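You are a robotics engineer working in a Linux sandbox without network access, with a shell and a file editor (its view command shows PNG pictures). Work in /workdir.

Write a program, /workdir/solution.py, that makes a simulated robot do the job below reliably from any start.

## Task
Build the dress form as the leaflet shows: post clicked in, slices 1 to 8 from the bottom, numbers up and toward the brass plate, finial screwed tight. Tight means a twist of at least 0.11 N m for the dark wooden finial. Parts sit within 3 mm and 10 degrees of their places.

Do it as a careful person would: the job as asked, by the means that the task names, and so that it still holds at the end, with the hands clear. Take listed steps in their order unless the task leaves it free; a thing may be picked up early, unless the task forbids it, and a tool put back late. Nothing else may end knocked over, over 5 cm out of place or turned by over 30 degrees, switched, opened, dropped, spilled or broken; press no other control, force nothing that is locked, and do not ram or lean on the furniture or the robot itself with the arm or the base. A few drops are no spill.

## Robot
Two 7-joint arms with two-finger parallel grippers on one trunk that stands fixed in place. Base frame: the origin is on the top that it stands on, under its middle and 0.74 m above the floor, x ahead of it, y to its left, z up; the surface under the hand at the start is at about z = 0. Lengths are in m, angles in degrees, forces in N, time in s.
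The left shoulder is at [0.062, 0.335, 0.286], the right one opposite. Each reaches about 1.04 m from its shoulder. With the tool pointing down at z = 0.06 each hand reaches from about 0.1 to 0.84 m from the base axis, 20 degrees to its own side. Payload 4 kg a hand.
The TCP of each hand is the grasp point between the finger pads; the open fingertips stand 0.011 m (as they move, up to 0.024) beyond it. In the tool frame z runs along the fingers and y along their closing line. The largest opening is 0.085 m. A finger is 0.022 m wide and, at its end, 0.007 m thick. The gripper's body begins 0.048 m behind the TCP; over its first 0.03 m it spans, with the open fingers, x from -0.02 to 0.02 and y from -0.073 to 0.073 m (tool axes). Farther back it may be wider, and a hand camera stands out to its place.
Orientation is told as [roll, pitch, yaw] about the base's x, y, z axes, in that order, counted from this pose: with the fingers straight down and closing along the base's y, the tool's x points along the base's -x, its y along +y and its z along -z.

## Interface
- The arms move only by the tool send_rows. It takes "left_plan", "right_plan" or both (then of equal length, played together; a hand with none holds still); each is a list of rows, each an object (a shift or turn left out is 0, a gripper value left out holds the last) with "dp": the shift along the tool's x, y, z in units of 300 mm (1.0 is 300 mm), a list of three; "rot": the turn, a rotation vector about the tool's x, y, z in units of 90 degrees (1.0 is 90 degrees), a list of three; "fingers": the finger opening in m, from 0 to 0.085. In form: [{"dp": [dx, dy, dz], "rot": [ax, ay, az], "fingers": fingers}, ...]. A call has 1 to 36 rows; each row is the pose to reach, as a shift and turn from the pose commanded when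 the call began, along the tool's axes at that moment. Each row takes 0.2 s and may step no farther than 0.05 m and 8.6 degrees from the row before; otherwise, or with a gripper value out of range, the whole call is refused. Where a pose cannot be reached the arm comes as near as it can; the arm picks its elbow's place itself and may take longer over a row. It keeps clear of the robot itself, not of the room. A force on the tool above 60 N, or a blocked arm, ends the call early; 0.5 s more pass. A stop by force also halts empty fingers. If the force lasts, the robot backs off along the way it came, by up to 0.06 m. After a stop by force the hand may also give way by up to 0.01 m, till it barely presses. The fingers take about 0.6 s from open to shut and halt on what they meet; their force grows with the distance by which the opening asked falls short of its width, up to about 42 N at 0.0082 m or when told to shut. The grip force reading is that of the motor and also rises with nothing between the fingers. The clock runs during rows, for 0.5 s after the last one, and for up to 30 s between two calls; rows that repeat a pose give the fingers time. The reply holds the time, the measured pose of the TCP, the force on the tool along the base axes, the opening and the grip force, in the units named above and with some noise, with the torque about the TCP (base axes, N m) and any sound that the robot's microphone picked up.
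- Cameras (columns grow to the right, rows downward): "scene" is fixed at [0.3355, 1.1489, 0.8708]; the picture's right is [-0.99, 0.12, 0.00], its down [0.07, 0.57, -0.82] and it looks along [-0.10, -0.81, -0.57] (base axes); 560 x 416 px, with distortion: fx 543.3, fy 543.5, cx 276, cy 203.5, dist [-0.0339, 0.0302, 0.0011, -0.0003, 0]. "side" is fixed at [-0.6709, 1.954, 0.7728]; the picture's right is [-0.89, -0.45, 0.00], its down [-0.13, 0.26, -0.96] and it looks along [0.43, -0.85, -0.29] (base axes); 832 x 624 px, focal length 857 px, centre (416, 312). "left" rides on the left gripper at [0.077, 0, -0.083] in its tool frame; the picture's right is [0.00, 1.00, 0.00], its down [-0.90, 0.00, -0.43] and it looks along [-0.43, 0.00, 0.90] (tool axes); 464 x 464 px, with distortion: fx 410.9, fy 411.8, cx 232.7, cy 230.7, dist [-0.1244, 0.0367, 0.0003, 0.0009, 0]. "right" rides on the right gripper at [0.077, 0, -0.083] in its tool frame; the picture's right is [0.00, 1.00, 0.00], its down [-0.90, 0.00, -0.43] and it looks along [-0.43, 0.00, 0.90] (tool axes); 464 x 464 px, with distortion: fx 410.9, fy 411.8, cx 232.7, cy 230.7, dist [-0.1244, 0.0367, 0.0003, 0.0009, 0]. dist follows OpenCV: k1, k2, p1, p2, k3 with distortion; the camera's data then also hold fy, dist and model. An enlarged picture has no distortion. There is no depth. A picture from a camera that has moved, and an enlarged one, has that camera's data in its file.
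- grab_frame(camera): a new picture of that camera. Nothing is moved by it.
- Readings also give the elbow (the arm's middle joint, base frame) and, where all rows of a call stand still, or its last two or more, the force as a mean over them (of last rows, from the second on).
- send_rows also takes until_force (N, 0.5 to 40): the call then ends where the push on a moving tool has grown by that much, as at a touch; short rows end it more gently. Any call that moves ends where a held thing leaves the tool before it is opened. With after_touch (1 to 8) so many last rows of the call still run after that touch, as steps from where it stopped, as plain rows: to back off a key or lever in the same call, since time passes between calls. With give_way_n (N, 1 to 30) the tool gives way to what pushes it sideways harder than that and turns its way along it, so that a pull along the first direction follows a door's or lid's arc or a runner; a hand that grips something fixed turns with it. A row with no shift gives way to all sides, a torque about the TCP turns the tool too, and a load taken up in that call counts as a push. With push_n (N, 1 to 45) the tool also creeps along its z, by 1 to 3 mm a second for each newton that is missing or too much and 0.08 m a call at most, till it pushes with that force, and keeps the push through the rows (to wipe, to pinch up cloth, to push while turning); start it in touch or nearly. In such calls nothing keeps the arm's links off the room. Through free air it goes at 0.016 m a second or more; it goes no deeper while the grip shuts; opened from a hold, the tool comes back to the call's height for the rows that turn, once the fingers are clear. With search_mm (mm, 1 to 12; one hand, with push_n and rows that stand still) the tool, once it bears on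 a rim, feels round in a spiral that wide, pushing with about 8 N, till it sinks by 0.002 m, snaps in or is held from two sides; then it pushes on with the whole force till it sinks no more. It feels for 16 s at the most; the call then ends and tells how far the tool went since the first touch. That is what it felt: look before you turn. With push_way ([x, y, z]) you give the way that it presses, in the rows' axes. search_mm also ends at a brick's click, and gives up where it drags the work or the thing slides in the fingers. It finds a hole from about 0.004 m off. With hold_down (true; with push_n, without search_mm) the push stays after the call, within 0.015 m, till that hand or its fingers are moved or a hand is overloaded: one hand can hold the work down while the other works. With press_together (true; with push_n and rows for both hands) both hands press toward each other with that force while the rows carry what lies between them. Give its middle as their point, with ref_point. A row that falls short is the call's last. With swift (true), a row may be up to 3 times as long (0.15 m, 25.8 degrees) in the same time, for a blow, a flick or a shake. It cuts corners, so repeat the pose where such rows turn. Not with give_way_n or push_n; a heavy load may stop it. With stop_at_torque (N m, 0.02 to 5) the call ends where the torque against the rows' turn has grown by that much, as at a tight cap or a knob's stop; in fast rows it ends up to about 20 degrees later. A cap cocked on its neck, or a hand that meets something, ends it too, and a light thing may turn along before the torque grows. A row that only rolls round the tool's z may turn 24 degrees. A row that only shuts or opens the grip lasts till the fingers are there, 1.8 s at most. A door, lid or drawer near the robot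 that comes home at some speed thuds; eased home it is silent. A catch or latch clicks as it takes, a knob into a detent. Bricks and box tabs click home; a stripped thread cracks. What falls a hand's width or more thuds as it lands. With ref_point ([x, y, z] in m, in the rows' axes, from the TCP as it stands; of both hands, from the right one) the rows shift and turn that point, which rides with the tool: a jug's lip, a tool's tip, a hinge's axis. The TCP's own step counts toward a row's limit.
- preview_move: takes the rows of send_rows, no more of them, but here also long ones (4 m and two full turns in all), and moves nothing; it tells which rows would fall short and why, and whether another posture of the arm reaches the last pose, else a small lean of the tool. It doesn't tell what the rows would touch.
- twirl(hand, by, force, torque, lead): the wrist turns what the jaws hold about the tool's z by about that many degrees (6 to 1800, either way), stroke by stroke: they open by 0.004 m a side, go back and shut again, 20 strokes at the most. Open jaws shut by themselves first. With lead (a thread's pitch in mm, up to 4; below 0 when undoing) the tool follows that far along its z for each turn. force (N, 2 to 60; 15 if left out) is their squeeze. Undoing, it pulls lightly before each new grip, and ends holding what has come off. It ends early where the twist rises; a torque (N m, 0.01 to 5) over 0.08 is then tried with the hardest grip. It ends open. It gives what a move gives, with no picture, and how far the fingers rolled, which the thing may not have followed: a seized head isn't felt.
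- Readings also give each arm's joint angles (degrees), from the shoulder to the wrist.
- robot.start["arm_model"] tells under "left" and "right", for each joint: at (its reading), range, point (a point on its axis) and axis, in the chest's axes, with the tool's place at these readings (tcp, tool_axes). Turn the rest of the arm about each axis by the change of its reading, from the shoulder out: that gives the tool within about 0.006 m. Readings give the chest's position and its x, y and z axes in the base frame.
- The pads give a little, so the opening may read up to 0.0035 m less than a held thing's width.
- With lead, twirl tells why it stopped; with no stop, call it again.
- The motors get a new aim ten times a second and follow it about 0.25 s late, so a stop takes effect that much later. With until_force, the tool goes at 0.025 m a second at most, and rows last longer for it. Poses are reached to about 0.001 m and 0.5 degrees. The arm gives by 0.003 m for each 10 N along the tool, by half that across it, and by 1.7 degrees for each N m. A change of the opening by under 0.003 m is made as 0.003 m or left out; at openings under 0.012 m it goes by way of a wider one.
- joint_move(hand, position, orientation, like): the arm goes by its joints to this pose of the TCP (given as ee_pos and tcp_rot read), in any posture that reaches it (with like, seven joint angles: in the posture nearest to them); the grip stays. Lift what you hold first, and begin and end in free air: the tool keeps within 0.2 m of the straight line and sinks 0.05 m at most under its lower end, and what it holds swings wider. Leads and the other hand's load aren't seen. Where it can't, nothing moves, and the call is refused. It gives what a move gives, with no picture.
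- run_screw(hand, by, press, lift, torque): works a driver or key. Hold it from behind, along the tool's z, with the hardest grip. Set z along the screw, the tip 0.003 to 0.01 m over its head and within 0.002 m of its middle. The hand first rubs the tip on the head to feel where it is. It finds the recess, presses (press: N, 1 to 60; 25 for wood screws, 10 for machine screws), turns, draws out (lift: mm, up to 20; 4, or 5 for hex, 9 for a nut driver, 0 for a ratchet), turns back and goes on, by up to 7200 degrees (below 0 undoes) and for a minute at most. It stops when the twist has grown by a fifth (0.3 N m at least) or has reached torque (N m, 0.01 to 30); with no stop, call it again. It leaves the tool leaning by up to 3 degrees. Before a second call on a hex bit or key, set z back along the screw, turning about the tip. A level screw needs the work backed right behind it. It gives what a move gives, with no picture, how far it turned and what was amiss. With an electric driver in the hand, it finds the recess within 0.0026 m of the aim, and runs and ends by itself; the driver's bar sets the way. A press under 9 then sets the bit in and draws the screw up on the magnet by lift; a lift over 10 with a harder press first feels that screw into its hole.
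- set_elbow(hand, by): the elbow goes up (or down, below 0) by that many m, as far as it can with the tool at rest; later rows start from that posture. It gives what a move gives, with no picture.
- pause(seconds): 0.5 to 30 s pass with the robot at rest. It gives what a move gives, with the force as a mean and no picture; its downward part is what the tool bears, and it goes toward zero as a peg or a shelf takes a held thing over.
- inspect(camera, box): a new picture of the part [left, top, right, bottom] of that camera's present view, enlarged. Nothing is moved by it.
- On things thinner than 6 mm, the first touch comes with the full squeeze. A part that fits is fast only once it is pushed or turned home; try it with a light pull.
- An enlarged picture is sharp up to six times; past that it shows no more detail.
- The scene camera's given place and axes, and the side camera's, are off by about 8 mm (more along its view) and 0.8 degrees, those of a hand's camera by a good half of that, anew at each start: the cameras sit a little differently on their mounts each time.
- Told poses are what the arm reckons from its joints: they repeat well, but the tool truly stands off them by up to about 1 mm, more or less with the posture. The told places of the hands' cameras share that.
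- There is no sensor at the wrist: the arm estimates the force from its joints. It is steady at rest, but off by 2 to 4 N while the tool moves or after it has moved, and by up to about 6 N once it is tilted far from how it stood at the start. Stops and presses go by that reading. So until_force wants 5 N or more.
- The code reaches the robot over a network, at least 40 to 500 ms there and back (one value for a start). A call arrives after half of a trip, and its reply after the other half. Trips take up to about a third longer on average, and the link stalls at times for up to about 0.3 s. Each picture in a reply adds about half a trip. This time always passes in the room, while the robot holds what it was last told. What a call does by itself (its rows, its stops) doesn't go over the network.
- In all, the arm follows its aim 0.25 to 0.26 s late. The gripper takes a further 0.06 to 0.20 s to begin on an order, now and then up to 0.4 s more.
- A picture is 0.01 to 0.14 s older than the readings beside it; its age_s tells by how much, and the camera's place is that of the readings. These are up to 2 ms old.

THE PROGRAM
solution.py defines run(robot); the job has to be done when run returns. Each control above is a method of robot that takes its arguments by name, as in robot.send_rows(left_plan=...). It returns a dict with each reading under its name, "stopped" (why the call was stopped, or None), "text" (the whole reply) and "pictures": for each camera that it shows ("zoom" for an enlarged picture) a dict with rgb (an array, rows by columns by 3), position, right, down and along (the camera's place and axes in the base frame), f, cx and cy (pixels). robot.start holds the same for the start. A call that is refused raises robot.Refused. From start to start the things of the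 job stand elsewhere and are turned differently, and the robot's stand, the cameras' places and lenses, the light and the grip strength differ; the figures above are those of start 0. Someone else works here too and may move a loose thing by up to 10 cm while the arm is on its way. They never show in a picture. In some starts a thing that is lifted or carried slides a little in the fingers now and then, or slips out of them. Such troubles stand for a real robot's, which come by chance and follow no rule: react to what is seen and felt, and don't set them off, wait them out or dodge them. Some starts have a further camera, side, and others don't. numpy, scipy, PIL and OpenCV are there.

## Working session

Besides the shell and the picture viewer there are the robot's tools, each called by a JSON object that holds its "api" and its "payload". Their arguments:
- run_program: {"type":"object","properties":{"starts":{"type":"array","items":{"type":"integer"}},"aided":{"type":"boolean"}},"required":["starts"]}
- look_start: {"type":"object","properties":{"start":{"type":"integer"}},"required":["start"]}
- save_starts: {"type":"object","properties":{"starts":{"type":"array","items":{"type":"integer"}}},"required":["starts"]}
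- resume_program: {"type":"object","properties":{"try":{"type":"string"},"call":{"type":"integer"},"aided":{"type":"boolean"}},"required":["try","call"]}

Start 0 reads:
t: 0.0
left_ee_pos: [0.4567, 0.4735, 0.3761]
left_tcp_rot: [0.1, -0.1, 0.0]
left_force: [0.0, 0.0, 0.0]
left_torque: [0.0, 0.0, 0.0]
left_width: 0.0852
left_grasp_force: 0.0
left_joint angles: [18.7, 19.3, 57.1, 78.0, -16.2, 91.0, -143.6]
left_elbow: [0.199, 0.2921, 0.6808]
right_ee_pos: [0.4521, -0.084, 0.3039]
right_tcp_rot: [0.0, 0.0, 0.0]
right_force: [0.0, 0.0, 0.0]
right_torque: [0.0, 0.0, 0.0]
right_width: 0.0852
right_grasp_force: 0.0
right_joint angles: [20.9, 22.8, -16.8, 79.5, 6.6, 78.7, 142.3]
right_elbow: [0.2129, -0.278, 0.6749]
chest position: [-0.0001, -0.0001, 0.2858]
chest axes: [[1.0, 0.0, 0.0], [0.0, 1.0, 0.0], [0.0, 0.0, 1.0]]
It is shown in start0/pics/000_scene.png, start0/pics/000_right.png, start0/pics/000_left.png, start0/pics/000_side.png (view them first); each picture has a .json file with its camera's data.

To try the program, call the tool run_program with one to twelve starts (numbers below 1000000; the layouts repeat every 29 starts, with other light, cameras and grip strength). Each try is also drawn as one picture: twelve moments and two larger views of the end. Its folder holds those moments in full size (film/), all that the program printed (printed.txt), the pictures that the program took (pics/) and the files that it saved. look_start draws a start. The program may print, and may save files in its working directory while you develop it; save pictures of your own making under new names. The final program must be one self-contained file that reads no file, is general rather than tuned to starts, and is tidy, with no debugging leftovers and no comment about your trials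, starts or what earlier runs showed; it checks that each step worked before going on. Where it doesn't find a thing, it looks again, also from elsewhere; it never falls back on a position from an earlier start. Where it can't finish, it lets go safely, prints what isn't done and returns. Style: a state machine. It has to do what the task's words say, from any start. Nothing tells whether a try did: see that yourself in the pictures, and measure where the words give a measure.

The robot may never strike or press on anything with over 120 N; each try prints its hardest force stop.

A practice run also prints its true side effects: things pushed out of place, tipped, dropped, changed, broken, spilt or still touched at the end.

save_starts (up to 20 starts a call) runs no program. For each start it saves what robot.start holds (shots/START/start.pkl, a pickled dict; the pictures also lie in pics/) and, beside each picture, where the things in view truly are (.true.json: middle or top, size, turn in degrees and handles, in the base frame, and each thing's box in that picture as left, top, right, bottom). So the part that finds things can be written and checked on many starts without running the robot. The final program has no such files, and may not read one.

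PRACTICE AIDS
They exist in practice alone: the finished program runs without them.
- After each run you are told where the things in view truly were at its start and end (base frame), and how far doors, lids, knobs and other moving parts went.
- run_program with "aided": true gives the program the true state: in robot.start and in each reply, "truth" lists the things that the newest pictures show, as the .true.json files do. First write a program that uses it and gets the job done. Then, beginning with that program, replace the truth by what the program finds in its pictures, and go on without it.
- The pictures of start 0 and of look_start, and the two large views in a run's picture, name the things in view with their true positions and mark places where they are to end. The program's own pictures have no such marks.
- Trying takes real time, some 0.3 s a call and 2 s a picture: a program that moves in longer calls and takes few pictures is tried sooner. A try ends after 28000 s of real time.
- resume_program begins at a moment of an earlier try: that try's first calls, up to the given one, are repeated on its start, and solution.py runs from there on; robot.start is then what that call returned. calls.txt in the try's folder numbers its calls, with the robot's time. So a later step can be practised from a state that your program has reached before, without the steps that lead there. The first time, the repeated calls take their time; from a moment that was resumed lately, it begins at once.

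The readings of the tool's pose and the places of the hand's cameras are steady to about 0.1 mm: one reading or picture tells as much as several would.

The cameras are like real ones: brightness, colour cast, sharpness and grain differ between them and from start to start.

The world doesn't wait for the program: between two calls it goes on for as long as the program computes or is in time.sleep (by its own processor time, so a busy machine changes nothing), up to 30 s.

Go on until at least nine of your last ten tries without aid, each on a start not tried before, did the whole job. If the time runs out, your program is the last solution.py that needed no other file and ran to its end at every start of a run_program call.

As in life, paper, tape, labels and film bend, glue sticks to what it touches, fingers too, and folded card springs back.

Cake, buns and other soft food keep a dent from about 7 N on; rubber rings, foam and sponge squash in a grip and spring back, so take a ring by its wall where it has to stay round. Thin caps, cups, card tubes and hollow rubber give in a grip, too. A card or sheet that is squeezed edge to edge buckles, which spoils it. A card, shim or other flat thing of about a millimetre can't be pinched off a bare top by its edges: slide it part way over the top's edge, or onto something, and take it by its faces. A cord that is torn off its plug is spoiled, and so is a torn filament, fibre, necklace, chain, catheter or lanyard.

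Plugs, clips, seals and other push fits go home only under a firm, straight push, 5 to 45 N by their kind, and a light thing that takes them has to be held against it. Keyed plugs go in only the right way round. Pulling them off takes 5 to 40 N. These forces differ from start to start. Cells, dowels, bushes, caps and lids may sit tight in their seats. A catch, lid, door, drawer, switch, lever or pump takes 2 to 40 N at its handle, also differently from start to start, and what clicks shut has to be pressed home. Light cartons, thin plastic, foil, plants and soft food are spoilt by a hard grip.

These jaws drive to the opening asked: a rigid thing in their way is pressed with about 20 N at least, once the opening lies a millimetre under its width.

```bash
cd /workdir; ls -laR . | head -50; for f in start0/pics/*.json; do echo $f; cat $f; echo; done; nproc; free -g; python3 -c "import cv2, scipy, numpy; print(cv2.__version__, scipy.__version__, numpy.__version__)"; pip list 2>/dev/null | head -80
```

```text
.:
total 16
drwxr-xr-x  4 agent agent 4096 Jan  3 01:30 .
drwxr-xr-x 22 root  root  4096 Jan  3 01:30 ..
drwxr-xr-x  2 agent agent 4096 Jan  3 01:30 pics
drwxr-xr-x  3 agent agent 4096 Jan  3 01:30 start0

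./pics:
total 8
drwxr-xr-x 2 agent agent 4096 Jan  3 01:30 .
drwxr-xr-x 4 agent agent 4096 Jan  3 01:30 ..

./start0:
total 12
drwxr-xr-x 3 agent agent 4096 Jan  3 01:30 .
drwxr-xr-x 4 agent agent 4096 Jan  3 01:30 ..
drwxr-xr-x 2 agent agent 4096 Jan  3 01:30 pics

./start0/pics:
total 1660
drwxr-xr-x 2 agent agent   4096 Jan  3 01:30 .
drwxr-xr-x 3 agent agent   4096 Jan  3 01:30 ..
-rw-r--r-- 1 agent agent    273 Jan  1  1970 000_left.json
-rw-r--r-- 1 agent agent 292811 Jan  1  1970 000_left.png
-rw-r--r-- 1 agent agent    271 Jan  1  1970 000_right.json
-rw-r--r-- 1 agent agent 265405 Jan  1  1970 000_right.png
-rw-r--r-- 1 agent agent    277 Jan  1  1970 000_scene.json
-rw-r--r-- 1 agent agent 339285 Jan  1  1970 000_scene.png
-rw-r--r-- 1 agent agent    199 Jan  1  1970 000_side.json
-rw-r--r-- 1 agent agent 770718 Jan  1  1970 000_side.png
start0/pics/000_left.json
{"position": [0.3791, 0.4734, 0.4592], "right": [-0.0001, 1.0, 0.002], "down": [0.9009, -0.0008, 0.4341], "along": [0.4341, 0.0018, -0.9009], "f": 410.9, "cx": 232.7, "cy": 230.7, "fy": 411.8, "dist": [-0.1244, 0.0367, 0.0003, 0.0009, 0], "model": "radial", "age_s": 0.017}
start0/pics/000_right.json
{"position": [0.376, -0.0832, 0.3859], "right": [0.0007, 1.0, 0.0003], "down": [0.9019, -0.0007, 0.4321], "along": [0.4321, -0.0, -0.9019], "f": 410.9, "cx": 232.7, "cy": 230.7, "fy": 411.8, "dist": [-0.1244, 0.0367, 0.0003, 0.0009, 0], "model": "radial", "age_s": 0.026}
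start0/pics/000_scene.json
{"position": [0.3355, 1.1489, 0.8708], "right": [-0.9932, 0.1164, 0.0], "down": [0.0669, 0.5707, -0.8184], "along": [-0.0953, -0.8128, -0.5746], "f": 543.3, "cx": 276.0, "cy": 203.5, "fy": 543.5, "dist": [-0.0339, 0.0302, 0.0011, -0.0003, 0], "model": "radial", "age_s": 0.107}
start0/pics/000_side.json
{"position": [-0.6709, 1.954, 0.7728], "right": [-0.8916, -0.4528, 0.0], "down": [-0.1308, 0.2576, -0.9574], "along": [0.4335, -0.8536, -0.2889], "f": 857.2, "cx": 416.0, "cy": 312.0, "age_s": 0.086}
2
               total        used        free      shared  buff/cache   available
Mem:               3           0           3           0           0           3
Swap:              0           0           0
4.12.0 1.16.1 2.3.5
```

View /workdir/start0/pics/000_scene.png

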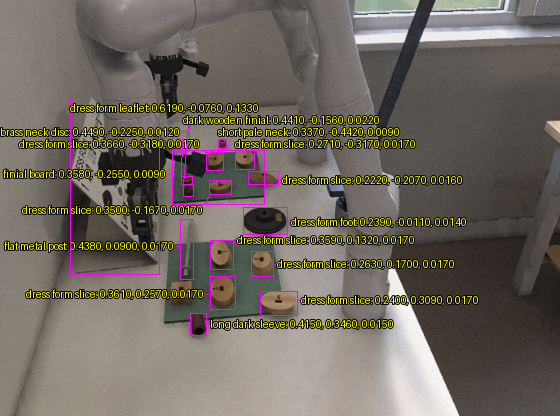

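View /workdir/start0/pics/000_right.png

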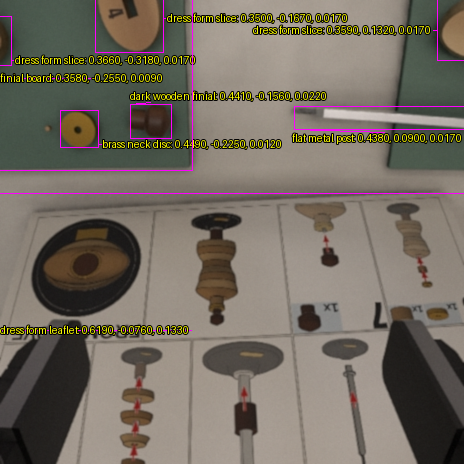

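View /workdir/start0/pics/000_left.png

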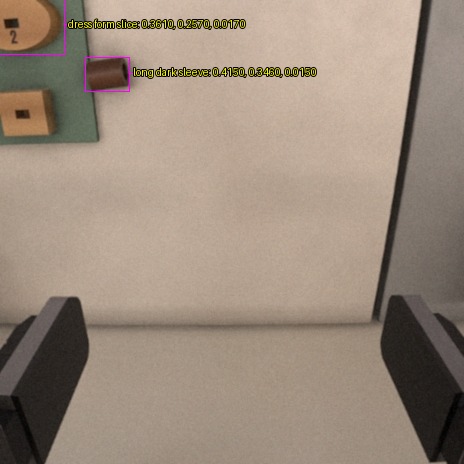

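View /workdir/start0/pics/000_side.png

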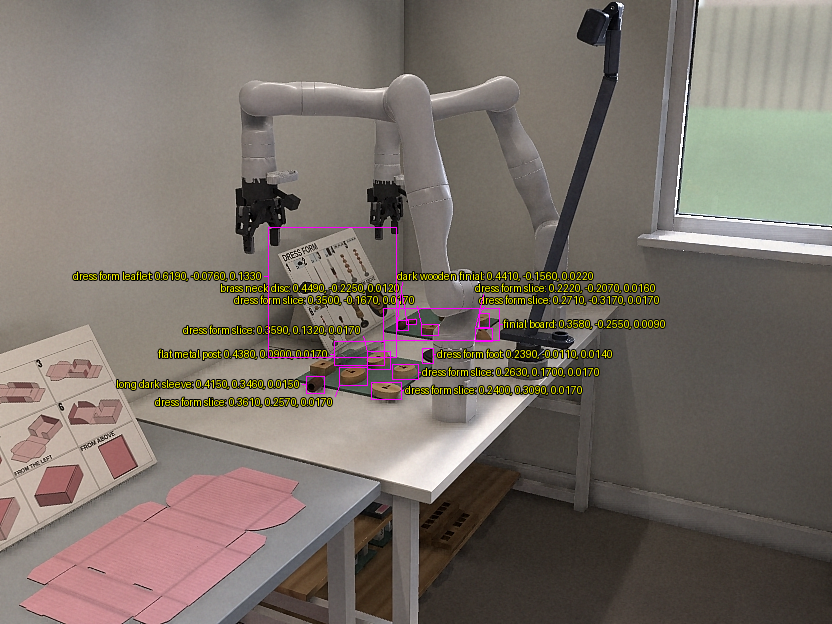

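{"api": "save_starts", "payload": {"starts": [0,1,2,3,4,5,6,7,8,9,10,11,12,13,14,15,16,17,18,19]}}

```text
shots/0: start.pkl, pics/000_scene.true.json, pics/000_right.true.json, pics/000_left.true.json, pics/000_side.true.json
shots/1: start.pkl, pics/000_scene.true.json, pics/000_right.true.json, pics/000_left.true.json, pics/000_side.true.json
shots/2: start.pkl, pics/000_scene.true.json, pics/000_right.true.json, pics/000_left.true.json, pics/000_side.true.json
shots/3: start.pkl, pics/000_scene.true.json, pics/000_right.true.json, pics/000_left.true.json, pics/000_side.true.json
shots/4: start.pkl, pics/000_scene.true.json, pics/000_right.true.json, pics/000_left.true.json, pics/000_side.true.json
shots/5: start.pkl, pics/000_scene.true.json, pics/000_right.true.json, pics/000_left.true.json, pics/000_side.true.json
shots/6: start.pkl, pics/000_scene.true.json, pics/000_right.true.json, pics/000_left.true.json, pics/000_side.true.json
shots/7: start.pkl, pics/000_scene.true.json, pics/000_right.true.json, pics/000_left.true.json, pics/000_side.true.json
shots/8: start.pkl, pics/000_scene.true.json, pics/000_right.true.json, pics/000_left.true.json, pics/000_side.true.json
shots/9: start.pkl, pics/000_scene.true.json, pics/000_right.true.json, pics/000_left.true.json, pics/000_side.true.json
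shots/10: start.pkl, pics/000_scene.true.json, pics/000_right.true.json, pics/000_left.true.json, pics/000_side.true.json
shots/11: start.pkl, pics/000_scene.true.json, pics/000_right.true.json, pics/000_left.true.json, pics/000_side.true.json
shots/12: start.pkl, pics/000_scene.true.json, pics/000_right.true.json, pics/000_left.true.json, pics/000_side.true.json
shots/13: start.pkl, pics/000_scene.true.json, pics/000_right.true.json, pics/000_left.true.json, pics/000_side.true.json
shots/14: start.pkl, pics/000_scene.true.json, pics/000_right.true.json, pics/000_left.true.json, pics/000_side.true.json
shots/15: start.pkl, pics/000_scene.true.json, pics/000_right.true.json, pics/000_left.true.json, pics/000_side.true.json
shots/16: start.pkl, pics/000_scene.true.json, pics/000_right.true.json, pics/000_left.true.json, pics/000_side.true.json
shots/17: start.pkl, pics/000_scene.true.json, pics/000_right.true.json, pics/000_left.true.json, pics/000_side.true.json
shots/18: start.pkl, pics/000_scene.true.json, pics/000_right.true.json, pics/000_left.true.json, pics/000_side.true.json
shots/19: start.pkl, pics/000_scene.true.json, pics/000_right.true.json, pics/000_left.true.json, pics/000_side.true.json
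```

{"api": "look_start", "payload": {"start": 1}}

```text
t: 0.0
left_ee_pos: [0.4774, 0.4264, 0.2882]
left_tcp_rot: [0.0, -0.1, 0.0]
left_force: [0.0, 0.0, 0.0]
left_torque: [0.0, 0.0, 0.0]
left_width: 0.0853
left_grasp_force: 0.1
left_joint angles: [32.9, 29.2, 72.2, 90.6, -28.1, 80.9, -138.2]
left_elbow: [0.2419, 0.2239, 0.65]
right_ee_pos: [0.4553, -0.069, 0.2684]
right_tcp_rot: [0.0, -0.1, 0.0]
right_force: [0.0, 0.0, 0.0]
right_torque: [0.0, 0.0, 0.0]
right_width: 0.0853
right_grasp_force: 0.0
right_joint angles: [18.3, 26.2, -23.3, 82.2, 10.5, 73.6, 137.6]
right_elbow: [0.2361, -0.2781, 0.6652]
chest position: [-0.0001, -0.0002, 0.2859]
chest axes: [[1.0, 0.0004, 0.0], [-0.0004, 1.0, 0.0], [0.0, 0.0, 1.0]]
pictures: runs/002_start1/pics/000_scene.png, runs/002_start1/pics/000_right.png, runs/002_start1/pics/000_left.png, runs/002_start1/pics/000_side.png
```

```bash
cd /workdir; ls shots/0 shots/0/pics; cat shots/0/pics/000_scene.true.json; echo; python3 - <<'E'
import pickle
s=pickle.load(open('shots/0/start.pkl','rb'))
for k,v in s.items():
    if k=='pictures':
        for c,p in v.items(): print(c,{a:(b.shape if hasattr(b,'shape') and b.size>10 else b) for a,b in p.items()})
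    else: print(k,repr(v))
E
```

```text
shots/0:
pics
start.pkl

shots/0/pics:
000_left.json
000_left.png
000_left.true.json
000_right.json
000_right.png
000_right.true.json
000_scene.json
000_scene.png
000_scene.true.json
000_side.json
000_side.png
000_side.true.json
{"time_s": 0.0, "things": [{"name": "dress form foot", "centre": [0.239, -0.011, 0.014], "size": [0.116, 0.116, 0.028], "yaw": -92.0, "tilt": 0, "foot_top_z": [0.0, 0.028], "box": [243, 207, 287, 234]}, {"name": "long dark sleeve", "centre": [0.415, 0.346, 0.015], "size": [0.03, 0.03, 0.036], "yaw": -174.0, "tilt": 90, "foot_top_z": [-0.004, 0.033], "box": [190, 313, 206, 335]}, {"name": "dress form slice", "centre": [0.271, -0.317, 0.017], "size": [0.09, 0.058, 0.018], "yaw": -90.0, "tilt": 0, "foot_top_z": [0.008, 0.026], "box": [235, 150, 254, 169]}, {"name": "dress form slice", "centre": [0.361, 0.257, 0.017], "size": [0.09, 0.058, 0.018], "yaw": 90.0, "tilt": 0, "foot_top_z": [0.008, 0.026], "box": [210, 276, 235, 309]}, {"name": "dress form slice", "centre": [0.263, 0.17, 0.017], "size": [0.08, 0.052, 0.018], "yaw": 79.0, "tilt": 0, "foot_top_z": [0.008, 0.026], "box": [251, 251, 273, 276]}, {"name": "dress form slice", "centre": [0.35, -0.167, 0.017], "size": [0.066, 0.046, 0.018], "yaw": 15.0, "tilt": 0, "foot_top_z": [0.008, 0.026], "box": [209, 180, 231, 194]}, {"name": "dress form slice", "centre": [0.24, 0.309, 0.017], "size": [0.078, 0.056, 0.018], "yaw": -10.0, "tilt": 0, "foot_top_z": [0.008, 0.026], "box": [260, 291, 297, 315]}, {"name": "dress form slice", "centre": [0.366, -0.318, 0.017], "size": [0.082, 0.056, 0.018], "yaw": 82.0, "tilt": 0, "foot_top_z": [0.008, 0.026], "box": [206, 152, 223, 170]}, {"name": "dress form slice", "centre": [0.359, 0.132, 0.017], "size": [0.092, 0.054, 0.018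], "yaw": -86.0, "tilt": 0, "foot_top_z": [0.008, 0.026], "box": [210, 240, 233, 269]}, {"name": "dress form slice", "centre": [0.222, -0.207, 0.016], "size": [0.092, 0.044, 0.018], "yaw": 168.0, "tilt": 9, "foot_top_z": [-0.001, 0.033], "box": [248, 171, 278, 184]}, {"name": "short pale neck", "centre": [0.337, -0.442, 0.009], "size": [0.028, 0.028, 0.018], "yaw": -109.0, "tilt": 0, "foot_top_z": [0.0, 0.018], "box": [218, 139, 226, 148]}, {"name": "brass neck disc", "centre": [0.449, -0.225, 0.012], "size": [0.032, 0.03, 0.008], "yaw": -140.0, "tilt": 0, "foot_top_z": [0.008, 0.016], "box": [181, 176, 192, 184]}, {"name": "flat metal post", "centre": [0.438, 0.09, 0.017], "size": [0.03, 0.03, 0.239], "yaw": -90.0, "tilt": 94, "foot_top_z": [-0.006, 0.039], "box": [180, 219, 193, 279]}, {"name": "dark wooden finial", "centre": [0.441, -0.156, 0.022], "size": [0.028, 0.028, 0.034], "yaw": 83.0, "tilt": 94, "foot_top_z": [0.007, 0.037], "box": [183, 184, 193, 196]}, {"name": "dress form leaflet", "centre": [0.619, -0.076, 0.133], "size": [0.42, 0.193, 0.265], "yaw": -87.0, "tilt": 0, "foot_top_z": [0.0, 0.265], "box": [70, 97, 159, 274]}, {"name": "finial board", "centre": [0.358, -0.255, 0.009], "size": [0.26, 0.26, 0.017], "yaw": -90.0, "tilt": 0, "foot_top_z": [0.0, 0.017], "box": [172, 150, 264, 204]}]}
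stopped None
text 't: 0.0\nleft_ee_pos: [0.4567, 0.4735, 0.3761]\nleft_tcp_rot: [0.1, -0.1, 0.0]\nleft_force: [0.0, 0.0, 0.0]\nleft_torque: [0.0, 0.0, 0.0]\nleft_width: 0.0852\nleft_grasp_force: 0.0\nleft_joint angles: [18.7, 19.3, 57.1, 78.0, -16.2, 91.0, -143.6]\nleft_elbow: [0.199, 0.2921, 0.6808]\nright_ee_pos: [0.4521, -0.084, 0.3039]\nright_tcp_rot: [0.0, 0.0, 0.0]\nright_force: [0.0, 0.0, 0.0]\nright_torque: [0.0, 0.0, 0.0]\nright_width: 0.0852\nright_grasp_force: 0.0\nright_joint angles: [20.9, 22.8, -16.8, 79.5, 6.6, 78.7, 142.3]\nright_elbow: [0.2129, -0.278, 0.6749]\nchest position: [-0.0001, -0.0001, 0.2858]\nchest axes: [[1.0, 0.0, 0.0], [0.0, 1.0, 0.0], [0.0, 0.0, 1.0]]'
t 0.0
left_ee_pos [0.4567, 0.4735, 0.3761]
left_tcp_rot [0.1, -0.1, 0.0]
left_force [0.0, 0.0, 0.0]
left_torque [0.0, 0.0, 0.0]
left_width 0.0852
left_grasp_force 0.0
left_joint angles [18.7, 19.3, 57.1, 78.0, -16.2, 91.0, -143.6]
left_elbow [0.199, 0.2921, 0.6808]
right_ee_pos [0.4521, -0.084, 0.3039]
right_tcp_rot [0.0, 0.0, 0.0]
right_force [0.0, 0.0, 0.0]
right_torque [0.0, 0.0, 0.0]
right_width 0.0852
right_grasp_force 0.0
right_joint angles [20.9, 22.8, -16.8, 79.5, 6.6, 78.7, 142.3]
right_elbow [0.2129, -0.278, 0.6749]
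chest position [-0.0001, -0.0001, 0.2858]
chest axes [[1.0, 0.0, 0.0], [0.0, 1.0, 0.0], [0.0, 0.0, 1.0]]
scene {'position': array([0.3355, 1.1489, 0.8708]), 'right': array([-0.9932,  0.1164,  0.    ]), 'down': array([ 0.0669,  0.5707, -0.8184]), 'along': array([-0.0953, -0.8128, -0.5746]), 'f': 543.3, 'cx': 276.0, 'cy': 203.5, 'fy': 543.5, 'dist': array([-0.0339,  0.0302,  0.0011, -0.0003,  0.    ]), 'model': 'radial', 'age_s': 0.107, 'rgb': (416, 560, 3)}
right {'position': array([ 0.376 , -0.0832,  0.3859]), 'right': array([7.e-04, 1.e+00, 3.e-04]), 'down': array([ 9.019e-01, -7.000e-04,  4.321e-01]), 'along': array([ 0.4321, -0.    , -0.9019]), 'f': 410.9, 'cx': 232.7, 'cy': 230.7, 'fy': 411.8, 'dist': array([-0.1244,  0.0367,  0.0003,  0.0009,  0.    ]), 'model': 'radial', 'age_s': 0.026, 'rgb': (464, 464, 3)}
left {'position': array([0.3791, 0.4734, 0.4592]), 'right': array([-1.e-04,  1.e+00,  2.e-03]), 'down': array([ 9.009e-01, -8.000e-04,  4.341e-01]), 'along': array([ 0.4341,  0.0018, -0.9009]), 'f': 410.9, 'cx': 232.7, 'cy': 230.7, 'fy': 411.8, 'dist': array([-0.1244,  0.0367,  0.0003,  0.0009,  0.    ]), 'model': 'radial', 'age_s': 0.017, 'rgb': (464, 464, 3)}
side {'position': array([-0.6709,  1.954 ,  0.7728]), 'right': array([-0.8916, -0.4528,  0.    ]), 'down': array([-0.1308,  0.2576, -0.9574]), 'along': array([ 0.4335, -0.8536, -0.2889]), 'f': 857.2, 'cx': 416.0, 'cy': 312.0, 'age_s': 0.086, 'rgb': (624, 832, 3)}
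arm_model {'left': {'at': [18.72, 19.32, 57.06, 77.99, -16.17, 91.01, -143.57], 'range': [[-175.0, 175.0], [-126.0, 126.0], [-175.0, 175.0], [2.0, 145.0], [-175.0, 175.0], [-117.0, 117.0], [-175.0, 175.0]], 'point': [[0.06, 0.33, -0.1283], [0.0617, 0.3351, 0.0], [0.1297, 0.3188, 0.1986], [0.1993, 0.2915, 0.3953], [0.3705, 0.4105, 0.3978], [0.4558, 0.4733, 0.4], [0.4563, 0.4733, 0.2325]], 'axis': [[0.0, 0.0, -1.0], [0.321, 0.9471, 0.0], [0.3133, -0.1062, 0.9437], [-0.5755, 0.7692, 0.2777], [0.804, 0.5943, 0.0203], [-0.5944, 0.8042, -0.0008], [0.0026, 0.001, -1.0]], 'slides': [False, False, False, False, False, False, False], 'tcp': [0.4567, 0.4735, 0.0905], 'tool_axes': [[-1.0, -0.0006, -0.0026], [-0.0006, 1.0, 0.001], [0.0026, 0.001, -1.0]]}, 'right': {'at': [20.91, 22.77, -16.78, 79.51, 6.57, 78.69, 142.26], 'range': [[-175.0, 175.0], [-126.0, 126.0], [-175.0, 175.0], [2.0, 145.0], [-175.0, 175.0], [-117.0, 117.0], [-175.0, 175.0]], 'point': [[0.06, -0.33, -0.1283], [0.0619, -0.335, 0.0], [0.1402, -0.3119, 0.194], [0.2125, -0.2778, 0.3887], [0.3704, -0.1476, 0.3485], [0.4524, -0.0839, 0.3277], [0.4523, -0.0838, 0.1602]], 'axis': [[0.0, 0.0, 1.0], [-0.357, 0.9341, 0.0], [-0.3615, -0.1381, -0.9221], [-0.5904, 0.7993, 0.1117], [-0.7754, -0.6002, 0.1965], [-0.6122, 0.7907, -0.0005], [-0.0001, 0.0006, 1.0]], 'slides': [False, False, False, False, False, False, False], 'tcp': [0.4523, -0.0839, 0.0182], 'tool_axes': [[-1.0, 0.0, -0.0001], [0.0, 1.0, -0.0006], [0.0001, -0.0006, -1.0]]}}
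```

{"api": "save_starts", "payload": {"starts": [20,21,22,23,24,25,26,27,28,29,30,31,58,59]}}

```text
shots/20: start.pkl, pics/000_scene.true.json, pics/000_right.true.json, pics/000_left.true.json, pics/000_side.true.json
shots/21: start.pkl, pics/000_scene.true.json, pics/000_right.true.json, pics/000_left.true.json, pics/000_side.true.json
shots/22: start.pkl, pics/000_scene.true.json, pics/000_right.true.json, pics/000_left.true.json, pics/000_side.true.json
shots/23: start.pkl, pics/000_scene.true.json, pics/000_right.true.json, pics/000_left.true.json, pics/000_side.true.json
shots/24: start.pkl, pics/000_scene.true.json, pics/000_right.true.json, pics/000_left.true.json, pics/000_side.true.json
shots/25: start.pkl, pics/000_scene.true.json, pics/000_right.true.json, pics/000_left.true.json, pics/000_side.true.json
shots/26: start.pkl, pics/000_scene.true.json, pics/000_right.true.json, pics/000_left.true.json, pics/000_side.true.json
shots/27: start.pkl, pics/000_scene.true.json, pics/000_right.true.json, pics/000_left.true.json, pics/000_side.true.json
shots/28: start.pkl, pics/000_scene.true.json, pics/000_right.true.json, pics/000_left.true.json, pics/000_side.true.json
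shots/29: start.pkl, pics/000_scene.true.json, pics/000_right.true.json, pics/000_left.true.json, pics/000_side.true.json
shots/30: start.pkl, pics/000_scene.true.json, pics/000_right.true.json, pics/000_left.true.json, pics/000_side.true.json
shots/31: start.pkl, pics/000_scene.true.json, pics/000_right.true.json, pics/000_left.true.json, pics/000_side.true.json
shots/58: start.pkl, pics/000_scene.true.json, pics/000_right.true.json, pics/000_left.true.json, pics/000_side.true.json
shots/59: start.pkl, pics/000_scene.true.json, pics/000_right.true.json, pics/000_left.true.json, pics/000_side.true.json
```

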